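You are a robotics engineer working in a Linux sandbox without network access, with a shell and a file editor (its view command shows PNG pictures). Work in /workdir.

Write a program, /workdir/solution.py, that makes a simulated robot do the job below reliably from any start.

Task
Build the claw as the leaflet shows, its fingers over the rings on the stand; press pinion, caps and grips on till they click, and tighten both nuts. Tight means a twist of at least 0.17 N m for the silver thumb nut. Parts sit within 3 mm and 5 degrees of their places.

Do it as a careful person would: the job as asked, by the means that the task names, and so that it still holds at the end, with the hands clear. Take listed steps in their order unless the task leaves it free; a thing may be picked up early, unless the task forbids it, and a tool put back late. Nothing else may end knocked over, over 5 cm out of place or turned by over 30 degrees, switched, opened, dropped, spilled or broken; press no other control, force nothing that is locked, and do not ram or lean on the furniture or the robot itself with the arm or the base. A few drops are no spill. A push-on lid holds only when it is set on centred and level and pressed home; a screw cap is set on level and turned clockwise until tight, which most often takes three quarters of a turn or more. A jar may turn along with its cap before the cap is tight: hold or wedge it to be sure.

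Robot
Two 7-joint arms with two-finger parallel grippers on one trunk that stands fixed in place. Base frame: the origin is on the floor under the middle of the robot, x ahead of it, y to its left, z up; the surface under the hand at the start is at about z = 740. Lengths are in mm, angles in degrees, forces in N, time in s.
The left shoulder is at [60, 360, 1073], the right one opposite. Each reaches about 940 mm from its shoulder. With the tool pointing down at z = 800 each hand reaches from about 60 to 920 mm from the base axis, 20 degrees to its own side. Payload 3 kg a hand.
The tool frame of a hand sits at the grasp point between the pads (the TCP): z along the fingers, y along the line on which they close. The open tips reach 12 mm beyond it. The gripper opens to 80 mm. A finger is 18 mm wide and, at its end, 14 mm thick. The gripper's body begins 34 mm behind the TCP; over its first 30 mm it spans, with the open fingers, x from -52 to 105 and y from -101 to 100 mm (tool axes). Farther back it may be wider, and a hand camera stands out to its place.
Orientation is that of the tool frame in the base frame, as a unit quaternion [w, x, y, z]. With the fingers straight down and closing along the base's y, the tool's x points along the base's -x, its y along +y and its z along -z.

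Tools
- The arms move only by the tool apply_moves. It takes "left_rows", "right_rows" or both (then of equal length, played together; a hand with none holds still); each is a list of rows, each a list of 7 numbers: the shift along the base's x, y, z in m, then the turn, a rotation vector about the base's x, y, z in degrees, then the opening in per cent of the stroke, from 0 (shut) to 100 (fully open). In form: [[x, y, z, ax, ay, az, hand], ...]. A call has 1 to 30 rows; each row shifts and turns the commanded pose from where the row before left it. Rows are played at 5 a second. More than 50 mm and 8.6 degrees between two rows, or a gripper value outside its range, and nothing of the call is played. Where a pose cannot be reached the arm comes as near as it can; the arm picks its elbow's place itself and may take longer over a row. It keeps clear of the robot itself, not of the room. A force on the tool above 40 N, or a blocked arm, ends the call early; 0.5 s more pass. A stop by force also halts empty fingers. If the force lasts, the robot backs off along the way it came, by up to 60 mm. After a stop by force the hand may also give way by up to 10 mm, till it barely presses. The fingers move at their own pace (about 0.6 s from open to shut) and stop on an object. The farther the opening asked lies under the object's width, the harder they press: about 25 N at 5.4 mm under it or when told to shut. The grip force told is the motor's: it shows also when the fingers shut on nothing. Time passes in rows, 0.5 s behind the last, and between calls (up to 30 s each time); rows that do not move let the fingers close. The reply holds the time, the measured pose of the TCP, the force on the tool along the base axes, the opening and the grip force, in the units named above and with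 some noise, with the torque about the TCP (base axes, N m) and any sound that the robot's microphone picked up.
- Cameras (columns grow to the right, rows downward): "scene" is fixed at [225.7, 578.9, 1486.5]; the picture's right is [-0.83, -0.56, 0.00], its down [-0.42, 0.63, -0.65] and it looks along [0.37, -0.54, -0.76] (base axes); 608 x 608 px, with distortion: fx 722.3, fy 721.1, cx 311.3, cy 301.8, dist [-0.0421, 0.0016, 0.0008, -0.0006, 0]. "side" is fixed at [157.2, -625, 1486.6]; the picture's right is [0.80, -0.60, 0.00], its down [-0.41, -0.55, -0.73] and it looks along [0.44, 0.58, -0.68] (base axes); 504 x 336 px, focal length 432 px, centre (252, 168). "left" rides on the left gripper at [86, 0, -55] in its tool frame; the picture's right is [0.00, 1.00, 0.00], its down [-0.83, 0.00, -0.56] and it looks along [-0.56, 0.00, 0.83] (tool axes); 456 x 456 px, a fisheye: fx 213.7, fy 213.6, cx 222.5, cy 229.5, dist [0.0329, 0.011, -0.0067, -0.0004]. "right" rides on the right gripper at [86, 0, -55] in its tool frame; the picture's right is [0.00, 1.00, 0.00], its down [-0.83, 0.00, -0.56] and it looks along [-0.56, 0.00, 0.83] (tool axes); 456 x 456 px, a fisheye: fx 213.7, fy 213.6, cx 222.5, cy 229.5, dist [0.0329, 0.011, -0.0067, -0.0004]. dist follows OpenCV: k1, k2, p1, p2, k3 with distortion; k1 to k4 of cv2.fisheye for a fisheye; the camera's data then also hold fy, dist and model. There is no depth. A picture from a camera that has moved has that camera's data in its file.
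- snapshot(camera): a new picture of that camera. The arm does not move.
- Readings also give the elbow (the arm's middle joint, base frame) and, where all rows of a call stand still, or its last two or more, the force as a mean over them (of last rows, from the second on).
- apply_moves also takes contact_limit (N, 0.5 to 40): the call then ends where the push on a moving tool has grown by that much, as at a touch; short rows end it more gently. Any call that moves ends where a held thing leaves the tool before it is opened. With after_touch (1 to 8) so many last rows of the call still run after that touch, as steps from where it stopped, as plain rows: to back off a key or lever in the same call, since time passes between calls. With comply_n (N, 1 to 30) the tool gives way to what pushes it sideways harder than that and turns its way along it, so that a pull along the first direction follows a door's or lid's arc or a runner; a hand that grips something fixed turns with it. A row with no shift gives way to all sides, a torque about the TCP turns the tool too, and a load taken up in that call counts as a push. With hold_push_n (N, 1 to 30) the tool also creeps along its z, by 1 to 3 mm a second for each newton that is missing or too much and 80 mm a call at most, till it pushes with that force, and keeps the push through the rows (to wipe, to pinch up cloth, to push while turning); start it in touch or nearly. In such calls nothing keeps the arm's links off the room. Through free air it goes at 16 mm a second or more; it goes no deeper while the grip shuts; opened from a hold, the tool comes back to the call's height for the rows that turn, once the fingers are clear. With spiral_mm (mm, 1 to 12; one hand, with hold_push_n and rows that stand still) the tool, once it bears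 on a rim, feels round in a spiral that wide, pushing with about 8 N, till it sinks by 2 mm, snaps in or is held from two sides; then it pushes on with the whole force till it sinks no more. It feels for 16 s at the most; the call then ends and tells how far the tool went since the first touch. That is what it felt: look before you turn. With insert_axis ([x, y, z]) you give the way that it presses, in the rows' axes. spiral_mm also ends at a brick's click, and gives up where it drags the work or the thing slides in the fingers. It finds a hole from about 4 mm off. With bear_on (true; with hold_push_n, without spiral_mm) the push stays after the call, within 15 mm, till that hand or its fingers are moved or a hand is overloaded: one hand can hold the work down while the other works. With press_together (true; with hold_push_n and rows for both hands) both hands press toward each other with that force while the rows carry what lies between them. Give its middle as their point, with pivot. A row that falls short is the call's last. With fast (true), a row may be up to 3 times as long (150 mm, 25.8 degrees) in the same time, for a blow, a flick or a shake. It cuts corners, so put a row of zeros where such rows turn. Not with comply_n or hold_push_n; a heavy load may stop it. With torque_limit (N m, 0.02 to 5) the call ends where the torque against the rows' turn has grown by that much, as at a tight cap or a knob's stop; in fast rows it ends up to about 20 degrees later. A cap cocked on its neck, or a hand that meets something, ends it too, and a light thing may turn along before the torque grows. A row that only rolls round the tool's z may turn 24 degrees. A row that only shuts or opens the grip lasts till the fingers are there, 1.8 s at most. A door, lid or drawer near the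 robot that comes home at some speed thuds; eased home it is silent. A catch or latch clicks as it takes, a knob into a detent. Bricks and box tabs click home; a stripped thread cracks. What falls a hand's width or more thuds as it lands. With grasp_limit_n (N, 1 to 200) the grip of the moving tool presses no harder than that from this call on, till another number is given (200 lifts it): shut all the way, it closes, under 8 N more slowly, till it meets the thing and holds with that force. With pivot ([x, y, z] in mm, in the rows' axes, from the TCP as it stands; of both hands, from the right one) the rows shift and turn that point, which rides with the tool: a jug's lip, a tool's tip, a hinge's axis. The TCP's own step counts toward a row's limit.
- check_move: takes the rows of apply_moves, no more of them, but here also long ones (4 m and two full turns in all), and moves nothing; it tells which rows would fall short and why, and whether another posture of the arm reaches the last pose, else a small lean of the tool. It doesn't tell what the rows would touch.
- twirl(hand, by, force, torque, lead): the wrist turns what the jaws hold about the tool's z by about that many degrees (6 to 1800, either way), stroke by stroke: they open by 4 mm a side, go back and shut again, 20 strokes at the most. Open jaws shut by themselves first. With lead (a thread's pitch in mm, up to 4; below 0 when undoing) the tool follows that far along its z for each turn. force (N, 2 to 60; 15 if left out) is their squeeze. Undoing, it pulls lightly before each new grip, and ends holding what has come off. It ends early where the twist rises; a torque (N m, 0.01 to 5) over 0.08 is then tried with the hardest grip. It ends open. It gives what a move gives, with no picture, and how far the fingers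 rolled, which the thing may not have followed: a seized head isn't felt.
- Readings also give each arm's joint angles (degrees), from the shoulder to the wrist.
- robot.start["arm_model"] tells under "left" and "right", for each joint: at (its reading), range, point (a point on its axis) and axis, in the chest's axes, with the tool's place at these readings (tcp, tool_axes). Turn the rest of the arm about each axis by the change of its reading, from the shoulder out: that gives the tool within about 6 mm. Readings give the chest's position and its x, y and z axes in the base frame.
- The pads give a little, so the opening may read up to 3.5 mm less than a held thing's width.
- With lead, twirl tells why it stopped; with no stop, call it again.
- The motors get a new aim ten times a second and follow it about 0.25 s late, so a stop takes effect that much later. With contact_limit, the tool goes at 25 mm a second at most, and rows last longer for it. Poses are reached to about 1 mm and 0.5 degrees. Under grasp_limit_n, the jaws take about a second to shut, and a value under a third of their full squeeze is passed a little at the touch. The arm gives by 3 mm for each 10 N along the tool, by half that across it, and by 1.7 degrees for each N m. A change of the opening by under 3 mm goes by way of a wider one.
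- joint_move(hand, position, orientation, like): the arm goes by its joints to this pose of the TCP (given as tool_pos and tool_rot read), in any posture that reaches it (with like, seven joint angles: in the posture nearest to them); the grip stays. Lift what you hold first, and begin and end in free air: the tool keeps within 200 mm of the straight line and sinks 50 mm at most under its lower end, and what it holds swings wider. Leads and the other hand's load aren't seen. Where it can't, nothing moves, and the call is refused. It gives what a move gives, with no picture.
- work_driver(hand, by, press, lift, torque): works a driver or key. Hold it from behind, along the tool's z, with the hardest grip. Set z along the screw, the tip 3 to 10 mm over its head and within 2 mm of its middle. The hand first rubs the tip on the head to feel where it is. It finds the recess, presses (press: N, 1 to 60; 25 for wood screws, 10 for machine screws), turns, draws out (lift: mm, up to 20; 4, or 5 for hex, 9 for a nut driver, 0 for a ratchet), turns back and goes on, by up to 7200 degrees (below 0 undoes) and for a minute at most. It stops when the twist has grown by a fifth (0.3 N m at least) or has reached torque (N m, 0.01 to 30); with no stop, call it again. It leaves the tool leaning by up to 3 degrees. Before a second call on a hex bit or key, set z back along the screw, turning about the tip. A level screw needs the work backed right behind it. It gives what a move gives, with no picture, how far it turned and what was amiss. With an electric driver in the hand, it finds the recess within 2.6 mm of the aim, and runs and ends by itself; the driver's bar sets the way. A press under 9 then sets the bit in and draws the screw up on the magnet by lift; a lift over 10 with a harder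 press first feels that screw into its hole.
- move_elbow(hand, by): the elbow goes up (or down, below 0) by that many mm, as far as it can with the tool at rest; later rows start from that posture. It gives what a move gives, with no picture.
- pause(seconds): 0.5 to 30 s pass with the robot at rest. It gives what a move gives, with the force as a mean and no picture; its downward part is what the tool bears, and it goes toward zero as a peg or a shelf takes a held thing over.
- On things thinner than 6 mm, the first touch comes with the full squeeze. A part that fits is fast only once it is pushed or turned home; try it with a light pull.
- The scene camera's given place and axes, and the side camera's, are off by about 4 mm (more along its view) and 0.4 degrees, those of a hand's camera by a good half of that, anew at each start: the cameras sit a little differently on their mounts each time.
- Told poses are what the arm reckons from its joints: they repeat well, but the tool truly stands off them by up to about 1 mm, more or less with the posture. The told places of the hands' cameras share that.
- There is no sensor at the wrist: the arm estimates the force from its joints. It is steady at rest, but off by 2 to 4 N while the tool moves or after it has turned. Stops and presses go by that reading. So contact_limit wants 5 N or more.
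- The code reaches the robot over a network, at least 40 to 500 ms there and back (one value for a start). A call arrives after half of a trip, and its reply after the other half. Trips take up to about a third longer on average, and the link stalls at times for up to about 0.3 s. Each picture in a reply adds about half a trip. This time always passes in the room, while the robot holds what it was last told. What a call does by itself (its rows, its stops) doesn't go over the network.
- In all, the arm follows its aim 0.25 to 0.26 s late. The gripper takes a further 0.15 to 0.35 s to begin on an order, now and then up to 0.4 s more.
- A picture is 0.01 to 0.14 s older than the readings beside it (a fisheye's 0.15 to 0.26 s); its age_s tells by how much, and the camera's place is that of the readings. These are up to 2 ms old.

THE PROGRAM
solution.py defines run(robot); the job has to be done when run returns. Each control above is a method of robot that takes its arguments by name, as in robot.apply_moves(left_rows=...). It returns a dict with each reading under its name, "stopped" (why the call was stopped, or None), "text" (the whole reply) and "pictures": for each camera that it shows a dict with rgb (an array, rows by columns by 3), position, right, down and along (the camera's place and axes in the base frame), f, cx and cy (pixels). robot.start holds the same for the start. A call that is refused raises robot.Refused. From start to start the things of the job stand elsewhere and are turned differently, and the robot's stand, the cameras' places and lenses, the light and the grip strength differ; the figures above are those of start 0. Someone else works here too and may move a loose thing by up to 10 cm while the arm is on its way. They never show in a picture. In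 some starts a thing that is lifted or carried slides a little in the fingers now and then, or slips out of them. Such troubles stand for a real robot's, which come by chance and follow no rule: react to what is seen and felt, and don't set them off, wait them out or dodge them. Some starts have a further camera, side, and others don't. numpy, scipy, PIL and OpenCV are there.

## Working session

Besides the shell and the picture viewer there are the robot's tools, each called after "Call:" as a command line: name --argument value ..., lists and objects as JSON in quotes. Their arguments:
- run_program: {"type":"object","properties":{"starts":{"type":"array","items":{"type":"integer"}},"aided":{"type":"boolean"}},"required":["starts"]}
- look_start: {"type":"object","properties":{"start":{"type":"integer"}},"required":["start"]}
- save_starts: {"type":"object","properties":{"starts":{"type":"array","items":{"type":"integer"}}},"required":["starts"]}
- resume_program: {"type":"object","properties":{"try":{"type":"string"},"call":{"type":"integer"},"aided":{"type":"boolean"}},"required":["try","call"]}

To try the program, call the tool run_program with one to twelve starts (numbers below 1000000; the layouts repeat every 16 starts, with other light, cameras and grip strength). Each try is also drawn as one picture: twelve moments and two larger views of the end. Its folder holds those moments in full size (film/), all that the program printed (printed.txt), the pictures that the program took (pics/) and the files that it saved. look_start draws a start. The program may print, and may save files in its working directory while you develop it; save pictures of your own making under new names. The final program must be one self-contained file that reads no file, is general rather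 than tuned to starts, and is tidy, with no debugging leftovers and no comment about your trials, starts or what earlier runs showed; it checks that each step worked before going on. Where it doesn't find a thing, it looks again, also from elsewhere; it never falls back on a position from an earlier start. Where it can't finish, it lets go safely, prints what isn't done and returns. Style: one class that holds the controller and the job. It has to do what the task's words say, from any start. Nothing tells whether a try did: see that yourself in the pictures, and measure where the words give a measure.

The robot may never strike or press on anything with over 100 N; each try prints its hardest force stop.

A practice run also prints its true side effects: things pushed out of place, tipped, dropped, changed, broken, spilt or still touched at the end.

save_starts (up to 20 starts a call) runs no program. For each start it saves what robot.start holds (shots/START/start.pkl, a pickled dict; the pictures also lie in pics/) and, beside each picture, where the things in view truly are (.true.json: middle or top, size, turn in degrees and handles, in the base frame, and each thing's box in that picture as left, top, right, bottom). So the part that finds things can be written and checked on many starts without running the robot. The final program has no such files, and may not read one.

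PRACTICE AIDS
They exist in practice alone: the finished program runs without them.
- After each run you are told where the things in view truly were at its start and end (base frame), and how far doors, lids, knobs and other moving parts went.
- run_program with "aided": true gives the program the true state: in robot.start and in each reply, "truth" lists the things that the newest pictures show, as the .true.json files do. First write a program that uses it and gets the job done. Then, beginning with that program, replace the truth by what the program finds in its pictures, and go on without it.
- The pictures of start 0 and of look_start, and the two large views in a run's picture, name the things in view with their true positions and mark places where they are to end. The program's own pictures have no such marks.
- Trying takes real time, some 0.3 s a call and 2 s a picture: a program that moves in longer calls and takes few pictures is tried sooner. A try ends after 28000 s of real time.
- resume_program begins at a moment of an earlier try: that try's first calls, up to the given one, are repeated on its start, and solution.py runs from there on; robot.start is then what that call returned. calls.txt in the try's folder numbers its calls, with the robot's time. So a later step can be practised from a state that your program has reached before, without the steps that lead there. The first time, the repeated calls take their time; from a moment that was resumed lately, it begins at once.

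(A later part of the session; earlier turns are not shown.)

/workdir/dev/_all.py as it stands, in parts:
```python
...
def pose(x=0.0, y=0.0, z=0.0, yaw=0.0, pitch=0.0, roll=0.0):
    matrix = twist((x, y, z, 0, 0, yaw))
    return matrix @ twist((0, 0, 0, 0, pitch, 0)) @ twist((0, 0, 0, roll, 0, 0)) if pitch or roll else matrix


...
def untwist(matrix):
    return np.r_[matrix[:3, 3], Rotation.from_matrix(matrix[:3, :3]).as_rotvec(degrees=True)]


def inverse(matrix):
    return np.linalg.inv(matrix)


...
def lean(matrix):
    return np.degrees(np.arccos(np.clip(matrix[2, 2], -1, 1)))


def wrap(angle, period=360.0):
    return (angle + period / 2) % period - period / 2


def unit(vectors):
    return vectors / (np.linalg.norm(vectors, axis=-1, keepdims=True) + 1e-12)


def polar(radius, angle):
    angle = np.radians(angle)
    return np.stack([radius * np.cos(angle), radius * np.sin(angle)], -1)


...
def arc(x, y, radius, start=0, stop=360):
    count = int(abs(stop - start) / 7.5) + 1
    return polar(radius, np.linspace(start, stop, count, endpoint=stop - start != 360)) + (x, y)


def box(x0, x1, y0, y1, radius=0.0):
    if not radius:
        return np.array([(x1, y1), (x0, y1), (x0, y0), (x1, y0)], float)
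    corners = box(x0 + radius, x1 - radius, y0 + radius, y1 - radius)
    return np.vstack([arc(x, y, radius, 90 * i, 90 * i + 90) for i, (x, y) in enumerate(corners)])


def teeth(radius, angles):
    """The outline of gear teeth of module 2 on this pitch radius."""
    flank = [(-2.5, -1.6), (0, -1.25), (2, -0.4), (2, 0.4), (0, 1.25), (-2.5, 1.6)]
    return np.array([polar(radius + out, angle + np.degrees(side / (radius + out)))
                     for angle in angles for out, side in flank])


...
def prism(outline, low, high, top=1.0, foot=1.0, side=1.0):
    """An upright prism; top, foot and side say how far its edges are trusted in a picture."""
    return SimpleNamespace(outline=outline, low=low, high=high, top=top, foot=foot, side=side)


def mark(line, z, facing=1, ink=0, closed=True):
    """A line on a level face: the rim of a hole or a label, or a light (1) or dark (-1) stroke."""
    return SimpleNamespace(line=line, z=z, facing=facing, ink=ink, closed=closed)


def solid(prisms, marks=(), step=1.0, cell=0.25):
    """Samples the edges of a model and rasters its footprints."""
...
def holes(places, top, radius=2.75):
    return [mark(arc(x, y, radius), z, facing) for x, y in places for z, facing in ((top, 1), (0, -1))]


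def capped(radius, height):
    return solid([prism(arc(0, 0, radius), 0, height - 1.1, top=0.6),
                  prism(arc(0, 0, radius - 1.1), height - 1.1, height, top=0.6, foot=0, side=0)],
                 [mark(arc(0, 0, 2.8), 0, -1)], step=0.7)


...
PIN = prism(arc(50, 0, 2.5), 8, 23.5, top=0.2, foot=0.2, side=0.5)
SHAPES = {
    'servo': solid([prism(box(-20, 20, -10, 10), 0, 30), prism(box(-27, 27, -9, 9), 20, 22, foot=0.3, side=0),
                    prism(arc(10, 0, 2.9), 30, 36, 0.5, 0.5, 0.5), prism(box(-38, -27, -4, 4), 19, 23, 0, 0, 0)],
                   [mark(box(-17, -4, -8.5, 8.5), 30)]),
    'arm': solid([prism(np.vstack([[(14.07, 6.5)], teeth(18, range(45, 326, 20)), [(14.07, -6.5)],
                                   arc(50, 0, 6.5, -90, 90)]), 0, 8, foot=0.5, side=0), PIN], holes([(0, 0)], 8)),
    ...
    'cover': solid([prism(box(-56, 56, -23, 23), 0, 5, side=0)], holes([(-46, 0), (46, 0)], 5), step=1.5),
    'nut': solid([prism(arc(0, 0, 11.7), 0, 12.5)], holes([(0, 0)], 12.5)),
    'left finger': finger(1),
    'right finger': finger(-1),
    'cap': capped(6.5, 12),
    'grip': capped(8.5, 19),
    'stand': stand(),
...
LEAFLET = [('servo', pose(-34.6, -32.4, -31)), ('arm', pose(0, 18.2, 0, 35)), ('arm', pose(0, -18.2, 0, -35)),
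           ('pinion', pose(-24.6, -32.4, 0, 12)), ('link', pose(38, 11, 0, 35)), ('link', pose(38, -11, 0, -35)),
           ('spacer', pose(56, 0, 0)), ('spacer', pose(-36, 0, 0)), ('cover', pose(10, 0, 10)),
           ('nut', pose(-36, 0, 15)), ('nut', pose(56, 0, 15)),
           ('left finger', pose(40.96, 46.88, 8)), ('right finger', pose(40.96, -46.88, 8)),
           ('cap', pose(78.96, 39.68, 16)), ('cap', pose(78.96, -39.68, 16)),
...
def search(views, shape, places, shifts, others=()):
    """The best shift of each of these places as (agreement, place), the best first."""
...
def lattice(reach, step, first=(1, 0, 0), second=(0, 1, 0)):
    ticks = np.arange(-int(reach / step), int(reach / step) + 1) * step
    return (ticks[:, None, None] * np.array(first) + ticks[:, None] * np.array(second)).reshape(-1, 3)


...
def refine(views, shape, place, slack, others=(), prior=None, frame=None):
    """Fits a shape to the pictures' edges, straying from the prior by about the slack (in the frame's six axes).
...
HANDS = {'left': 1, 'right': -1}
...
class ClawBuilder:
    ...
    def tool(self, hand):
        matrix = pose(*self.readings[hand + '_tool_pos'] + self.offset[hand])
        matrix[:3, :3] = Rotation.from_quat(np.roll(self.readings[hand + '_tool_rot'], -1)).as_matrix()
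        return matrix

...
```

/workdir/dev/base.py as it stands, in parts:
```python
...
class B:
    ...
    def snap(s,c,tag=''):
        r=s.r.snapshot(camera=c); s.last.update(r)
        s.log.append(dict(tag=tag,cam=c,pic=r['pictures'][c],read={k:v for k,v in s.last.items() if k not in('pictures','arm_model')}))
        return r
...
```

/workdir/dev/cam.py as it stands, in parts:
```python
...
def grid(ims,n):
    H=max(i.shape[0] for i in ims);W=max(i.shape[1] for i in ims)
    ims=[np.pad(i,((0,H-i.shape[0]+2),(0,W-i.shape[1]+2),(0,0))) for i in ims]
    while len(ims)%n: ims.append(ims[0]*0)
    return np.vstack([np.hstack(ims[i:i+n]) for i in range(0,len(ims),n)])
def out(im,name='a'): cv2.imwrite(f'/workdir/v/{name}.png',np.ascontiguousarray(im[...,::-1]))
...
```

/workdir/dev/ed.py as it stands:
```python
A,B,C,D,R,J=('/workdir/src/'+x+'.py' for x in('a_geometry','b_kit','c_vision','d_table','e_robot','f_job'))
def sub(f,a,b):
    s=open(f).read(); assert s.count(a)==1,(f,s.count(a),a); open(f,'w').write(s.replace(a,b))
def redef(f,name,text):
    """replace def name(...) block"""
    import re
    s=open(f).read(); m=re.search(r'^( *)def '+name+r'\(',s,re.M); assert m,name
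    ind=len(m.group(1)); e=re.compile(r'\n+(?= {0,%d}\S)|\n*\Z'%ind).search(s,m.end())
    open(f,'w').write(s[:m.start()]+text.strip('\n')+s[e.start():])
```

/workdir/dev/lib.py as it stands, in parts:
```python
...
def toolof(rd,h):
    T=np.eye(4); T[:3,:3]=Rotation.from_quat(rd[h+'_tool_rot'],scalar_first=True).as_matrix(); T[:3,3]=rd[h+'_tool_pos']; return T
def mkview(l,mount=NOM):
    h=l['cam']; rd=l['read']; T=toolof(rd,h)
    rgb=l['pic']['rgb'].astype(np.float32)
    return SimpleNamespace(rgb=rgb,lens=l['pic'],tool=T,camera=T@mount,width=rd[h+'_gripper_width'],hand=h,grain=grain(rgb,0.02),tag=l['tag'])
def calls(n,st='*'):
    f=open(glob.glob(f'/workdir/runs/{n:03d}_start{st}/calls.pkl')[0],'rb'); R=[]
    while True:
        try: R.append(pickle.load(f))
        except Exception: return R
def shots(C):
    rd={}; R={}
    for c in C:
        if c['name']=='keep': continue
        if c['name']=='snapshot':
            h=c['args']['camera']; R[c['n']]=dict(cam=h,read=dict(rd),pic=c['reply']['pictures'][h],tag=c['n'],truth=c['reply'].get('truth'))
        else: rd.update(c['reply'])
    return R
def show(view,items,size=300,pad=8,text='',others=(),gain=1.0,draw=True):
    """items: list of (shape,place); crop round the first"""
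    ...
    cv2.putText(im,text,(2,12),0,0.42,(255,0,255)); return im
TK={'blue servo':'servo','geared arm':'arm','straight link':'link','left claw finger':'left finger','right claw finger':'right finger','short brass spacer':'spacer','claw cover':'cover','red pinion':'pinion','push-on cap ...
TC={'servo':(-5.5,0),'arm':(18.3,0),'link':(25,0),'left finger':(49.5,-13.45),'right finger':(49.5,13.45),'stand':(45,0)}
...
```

View /workdir/v/a.png

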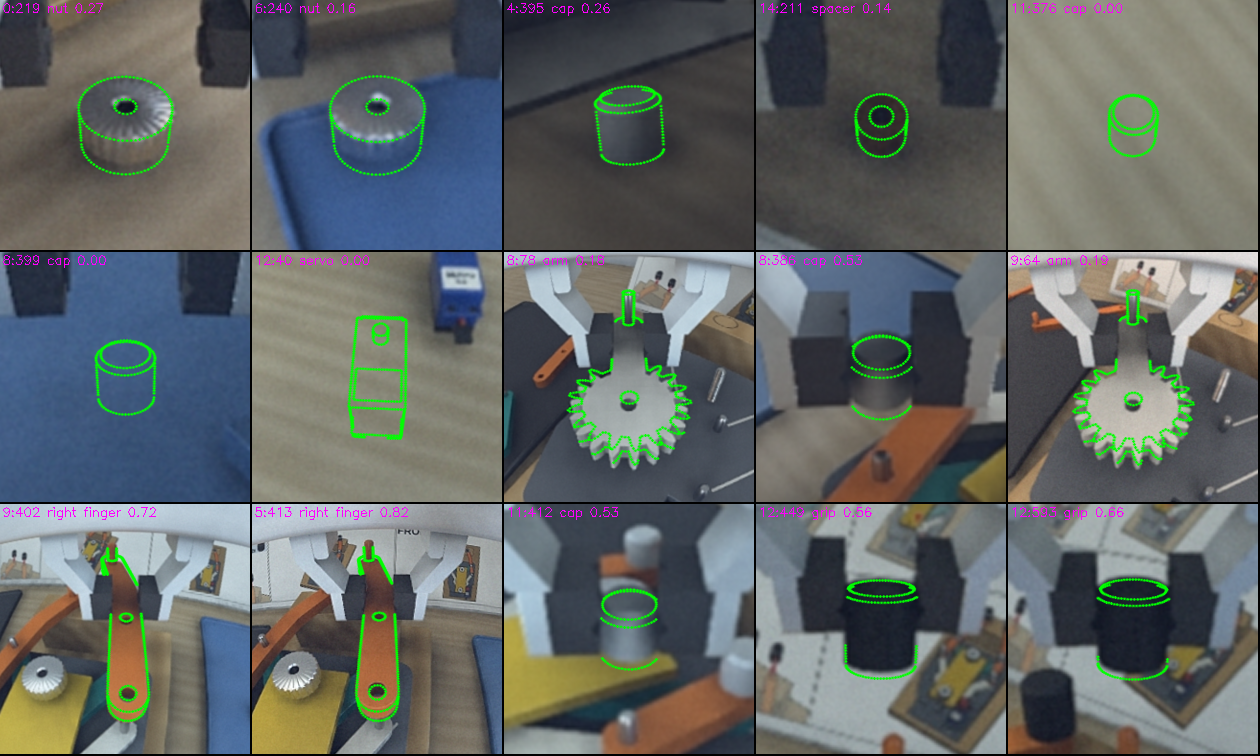

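```bash
cd /workdir; cat > dev/lg.sh <<'E'
#!/bin/bash
# lg.sh run start from to [grep]
awk -v a=$3 -v b=$4 '{n=substr($1,2)+0} n>=a&&n<=b' /workdir/runs/$(printf %03d $1)_start$2/log.txt | grep -E "${5:-.}" | sed -E 's/^\[([0-9]+) [0-9]+s\]/\1/; s/(\.[0-9])[0-9]([] ])/\1\2/g; s/-?0\. /0 /g; s/\[ +/[/g' | tr -s ' ' | cut -c1-150
E
chmod +x dev/lg.sh; dev/lg.sh 10 9 330 356 'held|stand|built|entry|down' | head -12;  echo; dev/lg.sh 10 5 325 355 'held|stand|built|entry|down' | head -9; echo;  dev/lg.sh 10 12 500 525 'pick|held|stand|built|entry|down' | head -10; cd dev; cat > q.py <<'E'
from lib import *
for st,ns in ((3,(217,219,220,221)),(2,(192,194,195))):
  for c in calls(10,st):
    if c['n'] in ns and c['name']=='apply_moves':
        h=[h for h in HANDS if h+'_rows' in c['args']][0]; r=c['reply']; R=c['args'][h+'_rows']
        print(st,c['n'],len(R),(np.sum(R,0)[:3]*1000).round(1),np.sum(R,0)[3:6].round(1),r[h+'_tool_pos'],r[h+'_wrist_force'],r[h+'_joint angles'],bool(r['stopped']),r['time'])
E
python q.py | tr -s ' '
```

```text
331 held [0.2 -0.0 0.0 0.1 0.0 -0.0] 0.4 w 13.0
331 stand [0.1 1.1 -0.6] z -0.1 0.48
331 built arm [0.6 0.1 -11.8] 0.0
331 built link [0.0 0.1 6.9] 0.43
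334 entry [0.4 -0.6 16.0 -0.2 -0.0 0.0] above 4.1 [0.1 -0.5 5.7]
336 held [0.1 -0.0 0.1 0 -0.0 -0.0] 0.5 w 13.0
339 entry [1.9 -0.5 15.8 -0.3 0 -0.0] above 3.9 [-2. 0.5 6.2]
341 held [0.2 -0.0 0.1 0.0 0.0 -0.1] 0.5 w 13.0
344 entry [-0.5 -0.2 16.0 -0.1 0.0 0.0] above 4.0 [-0.3 1.2 5.8]
346 held [0.0 -0.0 0.2 0.0 -0.0 -0.1] 0.5 w 13.0
349 entry [0.4 -1. 15.9 -0.1 0.0 0.0] above 3.9 [0.7 1.2 8. ]
351 held [0.1 -0.0 0.1 0.0 -0.0 -0.1] 0.5 w 13.0

330 held [-0.2 -0.1 0.3 0.0 0.3 0.3] 0.7 w 13.2
330 stand [-0.0 0.3 0 ] z 0.5 0.6
330 built arm [0.1 0.2 4.8] 0.8
330 built link [-0.1 0.1 -1.0] 0.43
333 entry [0.7 0.8 15.5 0.2 -0.1 0.1 ] above 3.6 [-2.2 -0.7 5.2]
335 held [-0.2 -0.1 0.3 0.0 0.3 0.3] 0.8 w 13.2
338 entry [-0.7 -0.2 15.0 -0.1 0.4 0.1 ] above 2.6 [-0.1 -0.8 3.8]
340 held [-0.4 -0.1 0.2 0.1 1.0 0.3 ] 0.8 w 13.2
343 entry [1.3 0.1 15.5 -0.1 0.1 0.1 ] above 3.3 [-0.8 -1. 4.7]

501 held [-1.5 0.0 0.1 -0.0 0.0 0.0] 0.6 w 16.4
503 put down [470 -20 740.] lean 0.0 above -0.1
505 pick grip right cost 7.8 at [470 -20 740.] grasp [0 0 18.6] tool [15. -1. 87.] open 10 10
515 held [-0.8 0.0 0.3 -0.0 -0.0 0.2 ] 0.5 w 15.7
515 stand [-0.6 -0.4 -0.1 ] z 0.4 0.37
515 built right finger [-0.8 -0.0 -1.0] 0.61
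518 entry [-0.1 0.1 14.2 0.1 -0.4 -0.2] above 3.2 [0.1 -0.7 4.5]
520 held [-0.8 -0.0 0.2 0 -0.0 0.0] 0.5 w 15.7
523 entry [0.2 -0.1 14.1 0.0 -0.3 0.2] above 3.1 [0.8 0.1 4.4]
525 held [-0.8 -0.0 0.2 -0.0 -0.0 0.0] 0.5 w 15.7
3 217 6 [ 1.9 0.1 -43. ] [0.2 0.2 0.1] [535.3, -251.4, 777.1] [4.9, -1.7, 3.5] [-102.4, -48.8, 122.0, 131.8, 70.2, 42.9, -55.5] False 379.2
3 219 7 [ -0.6 -0. -22. ] [ 0.1 -0.3 3.3] [534.8, -252.2, 759.2] [-1.4, -2.4, 9.5] [-104.4, -50.3, 125.0, 131.1, 73.5, 40.7, -60.8] False 381.5
3 220 11 [-0.1 0.8 60.9] [ 0.2 0.6 -12. ] [534.7, -250.9, 815.8] [-0.2, -3.8, 0.2] [-97.3, -45.7, 115.0, 133.8, 66.0, 46.0, -44.9] False 384.7
3 221 9 [-0. -0.5 4.3] [-0.5 -0.3 -0.3] [534.5, -251.5, 819.8] [0.6, -2.2, 0.8] [-96.6, -45.2, 114.5, 134.2, 65.1, 45.3, -43.7] False 387.5
2 192 6 [ 1.2 -0. -42.6] [0.1 0.2 1.5] [601.6, -314.8, 778.0] [1.9, -0.8, -0.6] [-3.6, 30.2, 7.4, 126.6, -8.9, 24.0, -37.9] False 347.6
2 194 7 [ -0.2 0.3 -21.7] [-0.2 -0.5 -2.1] [602.2, -314.3, 759.6] [-1.9, 0.9, 5.2] [-2.2, 32.9, 6.0, 126.1, -9.3, 21.0, -35.2] False 349.9
2 195 10 [-0.8 -0.2 61.7] [0.1 0.4 0.1] [601.3, -314.1, 818.2] [-1.3, -0.1, -1.0] [-3.9, 24.4, 8.1, 128.2, -7.4, 27.8, -36.7] False 353.0
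```

```bash
cd /workdir/dev; cat >> lib.py <<'E'
def views_of(C):
    S=shots(C); M,O,W=[c['thing'] for c in C if c.get('tag')=='setup'][0][:3]
    def get(n):
        l=S[n]; v=mkview(l,M[l['cam']]); v.tool=pose(*O[v.hand])@v.tool; v.camera=v.tool@M[v.hand]; v.wood=W[v.hand]; v.truth=l['truth']; return v
    return get
def starts_of(n): return sorted(int(d.split('start')[1]) for d in glob.glob(f'/workdir/runs/{n:03d}_start*'))
E
cat > q.py <<'E'
from lib import *
R={}
for st in starts_of(10):
    C=calls(10,st); V=views_of(C); shut=None
    for c in C:
        if c.get('tag')=='shutview': shut=c['n']
        if c.get('tag')=='held' and shut:
            k,place,_,_=c['thing']; v=V(c['n']); H=inverse(v.tool)@place; sh=SHAPES[k]; res=[]
            for w,free in ((V(shut),0),(v,0),(v,1)):
                pl=[w.tool@pose(z=4,pitch=p)@pose(z=-4)@H for p in (range(-20,21,2) if free else [0])]
                s=search([w],sh,pl,lattice(8 if free else 3,0.5,w.tool[:3,0],w.tool[:3,2]*free))[0][1]
                P,q=refine([w],sh,s,(3,.3,3*free,.1,5*free,1),frame=w.tool); m=untwist(pose(z=-4)@inverse(w.tool)@P@inverse(H)@pose(z=4)); res.append((m[0],m[2],m[4],q))
            R.setdefault(k.split()[-1],[]).append((st,c['n'],res[0][0],res[0][3],res[1][0],res[1][3],*res[2],v.width-V(shut).width)); shut=None
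pickle.dump(R,open('hh.pkl','wb'))
for k,A in R.items():
    A=np.array(A); ok=(abs(A[:,4]-A[:,2])<0.8)&(A[:,5]>A[:,9]-0.12); B=A[ok]
    f=lambda x:f'{x.mean():.2f}~{x.std():.2f}'
    print(k,len(A),'shut x',f(B[:,2]),'hover x',f(B[:,4]),'q',f(B[:,5]),'free x,z,p',f(B[:,6]),f(B[:,7]),f(B[:,8]))
    for a in A[~ok]: print('    %d:%d shut %.1f q%.2f hover %.1f q%.2f free %.1f %.1f %.1f q%.2f dw %.1f'%tuple(a))
E
OMP_NUM_THREADS=1 python q.py
```

```text
servo 12 shut x -0.23~0.36 hover x -0.11~0.34 q 0.51~0.04 free x,z,p 0.85~0.47 -0.66~0.32 0.89~0.27
arm 27 shut x -0.36~0.46 hover x -0.27~0.40 q 0.55~0.06 free x,z,p 0.29~0.56 -0.52~0.36 0.34~0.32
    8:78 shut -0.0 q0.66 hover 2.9 q0.33 free 0.8 0.5 -4.2 q0.68 dw 0.0
    9:64 shut 0.2 q0.61 hover 2.7 q0.36 free 1.0 0.5 -3.5 q0.67 dw -0.1
    9:98 shut 0.0 q0.58 hover 2.1 q0.44 free 1.1 -0.1 -2.9 q0.65 dw -0.1
pinion 12 shut x -0.36~0.25 hover x -0.40~0.22 q 0.53~0.05 free x,z,p -1.19~0.64 0.43~0.41 1.71~1.06
link 24 shut x -0.21~0.18 hover x -0.11~0.21 q 0.67~0.05 free x,z,p -0.13~0.26 0.14~0.17 0.23~0.26
    8:174 shut -0.1 q0.66 hover 1.6 q0.38 free 0.4 1.1 -4.2 q0.70 dw 0.0
    9:177 shut 0.1 q0.66 hover 0.8 q0.51 free 0.1 0.6 -1.8 q0.66 dw -0.2
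    11:134 shut 0.1 q0.72 hover 1.0 q0.52 free 0.3 0.8 -2.1 q0.66 dw 0.0
    13:152 shut 0.0 q0.70 hover 1.6 q0.45 free 0.5 1.1 -3.1 q0.71 dw -0.4
spacer 23 shut x -0.18~0.36 hover x -0.15~0.35 q 0.68~0.09 free x,z,p 0.24~0.80 -0.31~0.62 0.11~1.16
cover 11 shut x -0.07~0.26 hover x -0.10~0.27 q 0.60~0.07 free x,z,p -0.26~0.20 0.32~0.20 0.01~0.22
nut 23 shut x -0.76~0.46 hover x -0.88~0.42 q 0.39~0.06 free x,z,p -9.63~3.63 5.31~2.83 -0.48~6.82
    5:225 shut -0.5 q0.46 hover -0.7 q0.29 free -10.9 5.8 11.5 q0.48 dw 0.0
    8:248 shut -1.5 q0.41 hover -1.5 q0.42 free -10.2 4.2 5.5 q0.56 dw 0.0
    13:238 shut -1.4 q0.35 hover -2.3 q0.28 free -15.3 8.4 -8.4 q0.41 dw 0.0
finger 23 shut x -0.14~0.22 hover x -0.10~0.20 q 0.68~0.09 free x,z,p 0.08~0.26 -0.21~0.36 0.26~0.22
    9:402 shut -0.1 q0.74 hover 0.6 q0.46 free 0.2 2.3 1.7 q0.77 dw -0.2
cap 33 shut x -0.59~0.58 hover x -0.56~0.44 q 0.54~0.07 free x,z,p -1.58~1.11 0.96~1.04 -1.14~3.54
    11:412 shut -1.2 q0.41 hover -2.1 q0.54 free -2.6 0.5 -1.1 q0.54 dw 0.0
grip 18 shut x -1.15~0.74 hover x -1.25~0.72 q 0.63~0.06 free x,z,p -1.79~0.78 0.59~0.63 -2.03~1.98
    2:514 shut -0.3 q0.54 hover -0.2 q0.53 free -0.5 0.7 -5.7 q0.66 dw 0.0
    3:452 shut -0.7 q0.47 hover -0.9 q0.49 free -2.7 1.6 -0.2 q0.68 dw 0.0
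    11:490 shut -0.1 q0.33 hover -0.1 q0.52 free -1.5 1.5 -3.3 q0.67 dw 0.0
    12:449 shut -1.5 q0.40 hover -1.7 q0.56 free -2.2 0.5 5.5 q0.72 dw 0.0
    12:515 shut -0.4 q0.59 hover -0.5 q0.54 free -2.4 1.8 -0.8 q0.66 dw 0.0
```

```bash
cd /workdir/dev
cat > q.py <<'E'
from lib import *
ims=[]
for st in (3,9):
    C=calls(10,st); V=views_of(C)
    for kind in ('cap','grip','nut'):
        i=[i for i,c in enumerate(C) if c.get('tag')=='held' and c['thing'][0]==kind][0]
        lo=[c for c in C[:i] if c.get('tag')=='loose'][-1]; sv=[c for c in C[:i] if c.get('tag')=='shutview'][-1]
        g=2.2 if kind=='grip' else 1.3
        if st==3: ims.append(show(V(lo['n']),[(SHAPES[kind],lo['thing'][1])],300,6,f'{st} loose',gain=g))
        if st==3: ims.append(show(V(sv['n']),[(SHAPES[kind],lo['thing'][1])],300,6,f'{st} shut',gain=g))
        ims.append(show(V(C[i]['n']),[(SHAPES[kind],C[i]['thing'][1])],300,6,f'{st} held (predicted)',gain=g))
ims=[ims[i] for i in (0,1,2,9,3,4,5,10,6,7,8,11)]
out(grid(ims,4),'a')
E
python q.py
```

```text
(no output)
```

View /workdir/v/a.png

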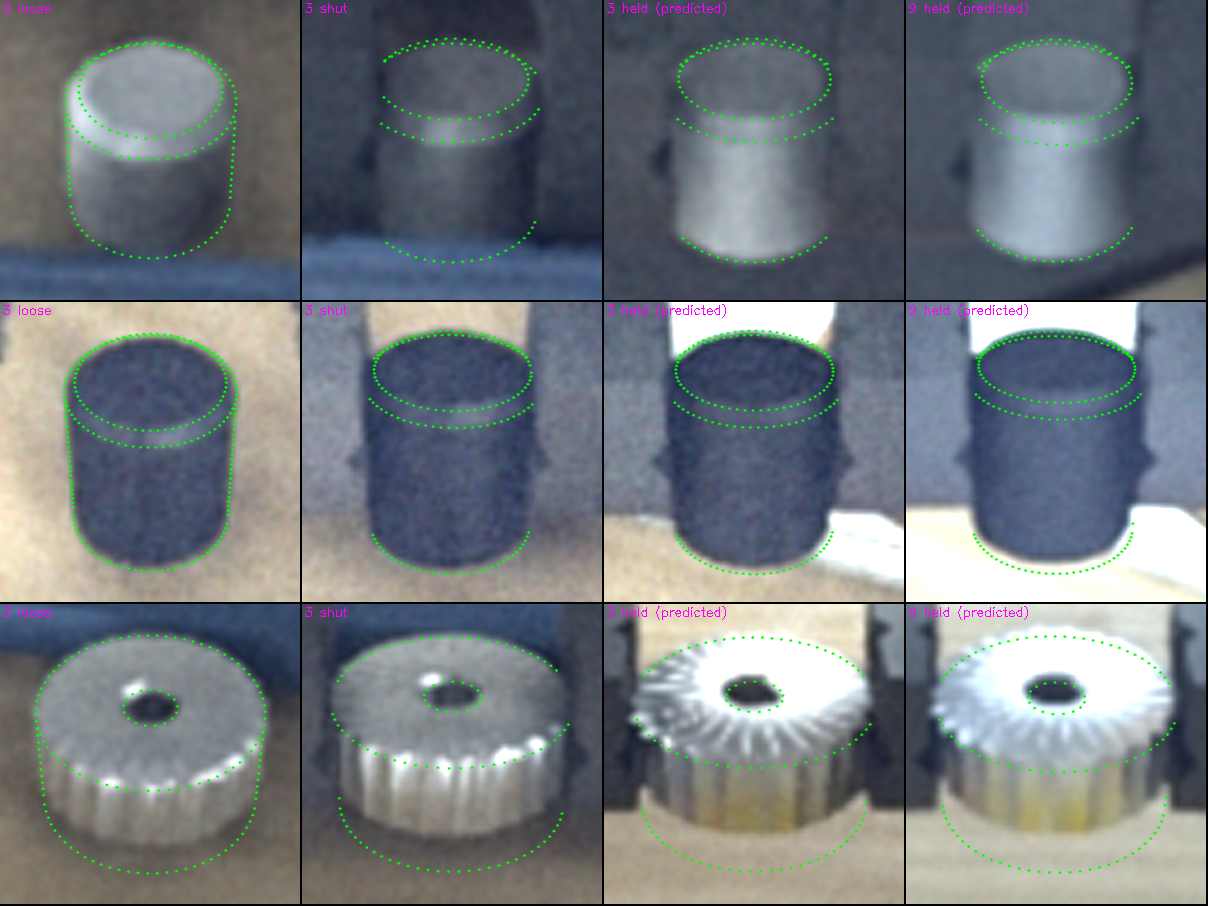

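```bash
cd /workdir/dev; cat > tune.py <<'E'
from lib import *
def cp(r,h,c,b): return solid([prism(arc(0,0,r),b,h-c,top=0.6),prism(arc(0,0,r-c),h-c,h,top=0.6,foot=0,side=0)],step=0.7)
def tt(R,A,root,w0,w1,tip,w2):
    fl=[(-root,-w0),(0,-w1),(tip,-w2),(tip,w2),(0,w1),(-root,w0)]
    return np.array([polar(R+o,a+np.degrees(s/(R+o))) for a in A for o,s in fl])
M={'cap':(cp,[6.5,12,1.1,0]),'grip':(cp,[8.5,19,1.1,0]),
 'nut':(lambda r,lo,hi,ho:solid([prism(arc(0,0,r),lo,hi)],[mark(arc(0,0,ho),hi)]),[11.7,5,13,2.6]),
 'spacer':(lambda r,lo,hi,ho:solid([prism(arc(0,0,r),lo,hi)],[mark(arc(0,0,ho),hi)],step=.7),[6,0,10,2.75]),
 'servo':(lambda l,w,h,e0,e1,ew,sh,lo:solid([prism(box(-l,l,-w,w),lo,h),prism(box(-27,27,-ew,ew),e0,e1,foot=0.3,side=0),prism(arc(10,0,2.9),h,sh,0.5,0.5,0.5),prism(box(-38,-27,-4,4),19,23,0,0,0)],[mark(box(-17,-4,-8.5,8.5),h)]),[20,10,30,20,22,9,36,0]),
 'arm':(lambda root,w0,w1,tip,w2,h:solid([prism(np.vstack([[(14.07,6.5)],tt(18,range(45,326,20),root,w0,w1,tip,w2),[(14.07,-6.5)],arc(50,0,6.5,-90,90)]),0,h,foot=0.5,side=0),PIN],holes([(0,0)],h)),[2.5,1.6,1.25,2,.4,8]),
 'pinion':(lambda root,w0,w1,tip,w2,r,h:solid([prism(tt(10,range(0,360,36),root,w0,w1,tip,w2),0,8,side=0.3),prism(arc(0,0,r),8,h,foot=0)],step=.7),[2.5,1.6,1.25,2,.4,6.8,15.7])}
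D={k:[] for k in sys.argv[1:]}
for st in starts_of(10):
    C=calls(10,st); V=views_of(C); n=Counter(); lo=[]
    for c in C:
        if c.get('tag')=='loose': lo.append(c)
        if c.get('tag')=='held' and lo:
            k=c['thing'][0]; n[k]+=1
            if k in D and n[k]<=(2 if k in('cap','grip') else 1) and c['thing'][3]>0.3: D[k].append([(V(x['n']),x['thing'][1]) for x in lo[-2:]+[c]])
            lo=[]
for k in D:
    f,p=M[k]; p=np.array(p,float)
    def ev(p,full=False):
        sh=f(*p); R=[]
        for tri in D[k]:
            row=[]
            for v,P in tri[0 if full else 1:]:
                Q,q=refine([v],sh,P,(2,2,0,0,0,2)); row+=[q,(Q-P)[:3,3]@v.tool[:3,0]]
            R.append(row)
        R=np.array(R)
        if full: d=R[:,5]-R[:,3]; return f'share {R[:,0::2].mean(0)} held-loose x {d.mean():.2f}~{d.std():.2f} loose shift {R[:,3].mean():.2f}'
        return R[:,0::2].mean()
    print(k,p,ev(p,1))
    for d in (0.4,0.3):
        for i in range(len(p)):
            e=np.eye(len(p))[i]*d; a,b,c=ev(p-e),ev(p),ev(p+e)
            p+=e*(np.clip((a-c)/(a-2*b+c)/2,-1.5,1.5) if a-2*b+c<0 else 1.5*np.sign(c-a))
    print('  ->',p,ev(p,1),flush=True)
E
export OMP_NUM_THREADS=1; (python tune.py cap grip nut spacer pinion > /tmp/a.txt 2>&1 & python tune.py servo arm > /tmp/b.txt 2>&1; wait); cat /tmp/a.txt /tmp/b.txt | tr -s ' '
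```

```text
cap [ 6.5 12. 1.1 0. ] share [0.58 0.56 0.56] held-loose x -0.69~0.52 loose shift -0.00
 -> [ 6.47 11.87 1.24 -0.1 ] share [0.59 0.58 0.57] held-loose x -0.60~0.52 loose shift -0.26
grip [ 8.5 19. 1.1 0. ] share [0.73 0.7 0.6 ] held-loose x -1.19~0.89 loose shift -0.01
 -> [ 8.47 18.85 1.31 -0.03] share [0.79 0.75 0.62] held-loose x -1.14~0.82 loose shift -0.13
nut [11.7 5. 13. 2.6] share [0.64 0.65 0.58] held-loose x -0.51~0.40 loose shift 0.53
 -> [11.72 4.87 13.01 2.61] share [0.63 0.64 0.6 ] held-loose x -0.55~0.41 loose shift 0.49
spacer [ 6. 0. 10. 2.75] share [0.76 0.76 0.65] held-loose x -0.15~0.29 loose shift 0.00
 -> [ 6.02 -0.14 9.97 2.63] share [0.77 0.77 0.67] held-loose x -0.16~0.28 loose shift -0.06
pinion [ 2.5 1.6 1.25 2. 0.4 6.8 15.7 ] share [0.44 0.45 0.53] held-loose x -0.41~0.21 loose shift -0.00
 -> [ 2.45 1.4 1.31 1.65 0.51 6.67 15.67] share [0.46 0.47 0.55] held-loose x -0.42~0.22 loose shift -0.01
servo [20. 10. 30. 20. 22. 9. 36. 0.] share [0.53 0.58 0.51] held-loose x -0.10~0.34 loose shift 0.00
 -> [19.83 9.94 30.21 21.05 22.52 9.15 36.44 1.05] share [0.54 0.6 0.54] held-loose x -0.06~0.38 loose shift 0.25
arm [2.5 1.6 1.25 2. 0.4 8. ] share [0.7 0.7 0.56] held-loose x -0.44~0.49 loose shift 0.00
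 -> [2.27 1.69 1.45 1.95 0.52 8.13] share [0.75 0.76 0.63] held-loose x -0.41~0.50 loose shift 0.11
```

```bash
cd /workdir/dev; python - <<'E'
from ed import *
sub(B,"solid([prism(arc(0, 0, 11.7), 0, 12.5)], holes([(0, 0)], 12.5))","solid([prism(arc(0, 0, 11.7), 5, 13), prism(arc(0, 0, 5), 0, 5, 0, 0.3, 0)], holes([(0, 0)], 13, 2.6))")
sub(B,"capped(6.5, 12)","capped(6.5, 11.9)"); sub(B,"capped(8.5, 19)","capped(8.5, 18.9)")
s=open(B).read().replace("height - 1.1","height - 1.3").replace("radius - 1.1","radius - 1.3"); open(B,'w').write(s)
sub(B,"prism(box(-27, 27, -9, 9), 20, 22,","prism(box(-27, 27, -9, 9), 20.5, 22.5,")
sub(A,"[(-2.5, -1.6), (0, -1.25), (2, -0.4), (2, 0.4), (0, 1.25), (-2.5, 1.6)]","[(-2.3, -1.6), (0, -1.4), (1.9, -0.5), (1.9, 0.5), (0, 1.4), (-2.3, 1.6)]")
E
cat > q.py <<'E'
from lib import *
R={}
for st in starts_of(10):
    C=calls(10,st); V=views_of(C); lo=None
    for i,c in enumerate(C):
        t=c.get('tag')
        if t=='held': hd=c
        if t=='stand': S=c['thing']
        if t=='downview': dv=c
        if t=='built' and c['thing'][0] in('cap','grip','pinion') :
            k=c['thing'][0]; sh=SHAPES[k]; v=V(c['n']); w=V(hd['n']); ax=unit(v.tool[:3,0]*(1,1,0))
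            pred=inverse(w.tool)@hd['thing'][1]; seen=inverse(w.tool)@refine([w],sh,hd['thing'][2],(3,3,0,0,0,1),prior=hd['thing'][1])[0]
            Bp,q=refine([v],sh,search([v],sh,[c['thing'][1]],lattice(4,.5))[0][1],(3,3,0,0,0,1))
            T=toolof([x for x in C[:i] if x['name']=='apply_moves'][-3]['reply'],v.hand); T[:3,3]+=[x['thing'] for x in C if x.get('tag')=='setup'][0][1][v.hand]
            sup=[x['thing'] for x in C[:i] if x.get('tag')=='built' and ('finger' in x['thing'][0] if k!='pinion' else x['thing'][0]=='servo')][-1]
            F,qf=refine([v],SHAPES[sup[0]],search([v],SHAPES[sup[0]],[sup[1]],lattice(4,.5),[(sh,Bp)])[0][1],(2,2,0,0,0,2),[(sh,Bp)])
            pin=F@inverse(sup[1])@dv['thing'][2]
            R.setdefault(k,[]).append([(T@pred-pin)[:3,3]@ax,(T@seen-pin)[:3,3]@ax,(Bp-pin)[:3,3]@ax,180-lean(v.tool)])
for k,A in R.items():
    A=np.array(A); print(k,len(A),'pred/seen/builtview - pin: median',np.median(A,0)[:3],'mad',1.48*np.median(abs(A-np.median(A,0)),0)[:3])
print(np.array(R['grip']).T.round(1))
E
OMP_NUM_THREADS=1 python q.py | tr -s ' '
```

```text
pinion 12 pred/seen/builtview - pin: median [-0.12 -0.59 -0.24] mad [2.13 1.77 1.72]
cap 31 pred/seen/builtview - pin: median [-0. -0.66 -0.29] mad [0.46 0.53 0.33]
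grip 11 pred/seen/builtview - pin: median [-0.32 -1.9 -0.2 ] mad [1. 1.54 0.28]
[[ 0.3 -1.7 0.4 0. -1. 1.4 -0.3 -0.5 0.1 -1.6 -1.6]
 [-0. -2.2 -0.4 -0.9 -3.7 1.1 -1.9 -2.1 -1.4 -3.6 -2.3]
 [ 0.6 -0.2 0.7 -0.2 -0.9 2.4 -0. -0.1 -0.2 -0.4 -0.9]
 [ 0.4 10.4 0.1 0.2 10.1 30. 4.6 4.7 9.6 14.9 15. ]]
```

```bash
cd /workdir/dev; cat > feel.py <<'E'
import glob,re,sys,collections
R=collections.defaultdict(list)
for d in sorted(glob.glob(f'/workdir/runs/{int(sys.argv[1]):03d}_start*')):
    st=d.split('start')[1]; cur=None
    for l in open(d+'/log.txt'):
        w=l.split()
        if len(w)<3: continue
        if w[2]=='pick':
            k=w[4] if w[4]=='finger' else w[3]; t=[float(x) for x in re.search(r'tool \[(.*?)\]',l).group(1).split()]; cur=[st,w[0][1:],round((t[0]**2+t[1]**2)**.5),'']; R[k].append(cur)
        if w[2]=='entry': cur[3]+='y' if float(l.split('above')[1].split()[0])<1.5 else 'n'
for k,A in R.items():
    A=[a for a in A if a[3]]; print(k,sum(a[3]=='y' for a in A),'/',len(A),' '.join(f'{a[0]}:{a[1]}(t{a[2]}){a[3]}' for a in A if a[3]!='y' and k!='nut'))
E
python feel.py 10; cat > q.py <<'E'
from lib import *
o=[]
for st in starts_of(10):
    C=calls(10,st); E=[(c['reply'][h+'_elbow'][2],abs(c['reply'][h+'_joint angles'][2])) for c in C if c['name']=='apply_moves' for h in HANDS]; o.append(f'{st}: {min(e[0] for e in E):.0f}/{max(e[1] for e in E):.0f}')
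    if st in (2,5,9,12,11):
        last=None; s=''
        for c in C:
            T=c.get('reply',{}).get('truth')
            if c['name']=='snapshot' and T:
                b=[t for t in T if t['name']=='claw body']; a=[t for t in T if t['name'] in('geared arm','straight link') and t['centre'][2]==800]
                if b and len(a)==4:
                    a=sorted(a,key=lambda t:(t['name'],-t['centre'][1])); y=np.array([wrap(t['yaw']-b[0]['yaw']) for t in a])-(35,-35,35,-35)
                    if last is None or abs(y-last).max()>2: s+=f" {c['n']}:{y.astype(int).tolist()}".replace(', ',','); last=y
        print(st,s)
print(o, C[0]['reply']['arm_model']['left'].keys() if 0 else '')
E
python q.py
```

```text
servo 5 / 12 11:34(t0)ny 12:40(t0)ny 13:34(t0)ny 14:34(t0)ny 2:46(t0)ny 4:34(t0)ny 6:34(t0)ny
arm 23 / 24 14:77(t0)nny
pinion 12 / 12 
link 24 / 24 
spacer 20 / 23 3:172(t0)ny 4:193(t25)ny 5:173(t0)ny
cover 11 / 11 
nut 8 / 18 
finger 14 / 22 12:257(t0)nnnnn 2:287(t0)nny 2:328(t0)nnnnn 2:369(t0)nny 5:318(t0)nnnnn 5:359(t0)nnnnn 5:398(t0)n 9:320(t0)nnnnn
cap 31 / 31 
grip 5 / 13 11:443(t10)nny 12:453(t15)nny 12:505(t15)nnnnn 12:544(t15)nnnnn 12:611(t15)nny 2:530(t11)nny 8:518(t30)nny 9:530(t5)nny
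2  167:[0,0,0,0] 262:[-1,3,-1,1] 412:[-4,4,-4,3]
5  151:[0,1,1,0] 239:[-3,5,-4,0] 461:[2,2,2,1]
9  185:[0,0,0,0] 341:[-1,1,-3,1] 450:[-4,1,-4,1] 592:[0,0,-1,1]
11  157:[0,1,0,0] 168:[-2,3,-4,4] 344:[-5,3,-5,4]
12  162:[0,-1,1,0] 238:[0,-1,-2,1] 316:[-3,-1,-5,1] 636:[-1,-2,-3,-2]
['0: 1052/41', '2: 1077/141', '3: 1099/146', '4: 1054/67', '5: 1096/47', '6: 1138/45', '8: 1089/60', '9: 1036/56', '11: 1088/44', '12: 1099/125', '13: 1092/51', '14: 1085/46'] 
```

```bash
cd /workdir/dev
./lg.sh 10 14 185 245 'reloc|pick|loose|stock' | head -12; cat > q.py <<'E'
from lib import *
R={}; Q={}
for st in starts_of(10):
    C=calls(10,st); V=views_of(C); seen=Counter()
    if st==14: print('leaflet',[c['thing'] for c in C if c.get('tag')=='setup'][0][5][:3,3])
    for i,c in enumerate(C):
        t=c.get('tag')
        if t=='stand': S=c['thing']
        if t=='built' and C[i-1].get('tag')=='stand' and C[i-2].get('tag') is None and c['thing'][2]>.3:
            k,P,q=c['thing']; P=inverse(S)@P; j=min((j for j in range(19) if LEAFLET[j][0]==k),key=lambda j:np.linalg.norm((LEAFLET[j][1]-P)[:3,3]))
            if j<9: R.setdefault(j,[]).append((inverse(S)@refine([V(c['n'])],SHAPES[k],c['thing'][1],(2,2,0,0,0,2),[(SHAPES['stand'],S)]*0)[0]-LEAFLET[j][1])[:2,3])
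        if t=='loose':
            k,P,q=c['thing']; Q.setdefault(k,[]).append((round(refine([V(c['n'])],SHAPES[k],P,(3,3,0,0,0,3))[1],2),st,c['n']))
print([(LEAFLET[j][0],np.median(A,0).round(2).tolist(),np.std(A,0).round(1).tolist()) for j,A in sorted(R.items())])
for k,A in Q.items(): print(k,' '.join('%.2f(%d:%d)'%a for a in sorted(A)[:5 if sorted(A)[0][0]<.4 else 1]),end='; ')
E
OMP_NUM_THREADS=1 python q.py
```

```text
185 loose [1.2 1.0 0 0 0 0 ] 0.62
187 loose [0.6 -0.3 0 0 0 -0.0] 0.62
203 pick spacer left cost 10.1 at [822. 67. 740.] grasp [0 0 19.1] tool [8. -18. -157.] open 10 10
205 loose [1.5 1.0 0 0 0 0.5 ] 0.31
207 loose [-0.3 -0.3 0 0 0 0.0] 0.14
211 stock 1 1 ['spacer 822,68 0.5 L180']
211 pick spacer left cost 2.2 at [588. -49. 744.] grasp [0 0 16.7] tool [0 0 -96.] open 10 10
213 loose [0.5 -0.3 0 0 0 -0.3 ] 0.68
215 loose [-0.0 -0.4 0 0 0 1.1] 0.72
229 relocate inf
229 pick spacer left cost 142.4 at [822. 68. 750.] grasp [0 0 -6.3] tool [-1. -35. -181.] open 10 10
231 loose [-1.1 0.4 0 0 0 -0.4] 0.22
leaflet [857.85 -41.33 740.  ]
[('servo', [0.26, -0.1], [0.4, 0.2]), ('arm', [0.21, -0.03], [0.2, 0.2]), ('arm', [0.34, -0.29], [0.1, 0.2]), ('pinion', [-0.04, 0.06], [0.2, 0.2]), ('link', [0.16, -0.17], [0.2, 0.2]), ('link', [0.0, 0.07], [0.2, 0.1]), ('spacer', [-0.13, -0.0], [0.3, 0.3]), ('spacer', [1.73, 0.07], [0.3, 0.3]), ('cover', [0.5, 0.12], [0.2, 0.3])]
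servo 0.04(12:36) 0.38(6:36) 0.38(11:36) 0.39(3:36) 0.40(11:38); arm 0.60(4:80); pinion 0.35(14:109) 0.35(14:111) 0.38(3:92) 0.39(4:100) 0.41(3:94); link 0.55(14:138); spacer 0.43(14:231); cover 0.67(2:216); nut 0.23(0:270) 0.26(0:264) 0.26(0:276) 0.27(0:250) 0.27(0:256); left finger 0.64(3:257); right finger 0.65(11:303); cap 0.03(8:395) 0.03(11:372) 0.05(4:397) 0.09(4:403) 0.42(11:322); grip 0.63(8:483); 
```

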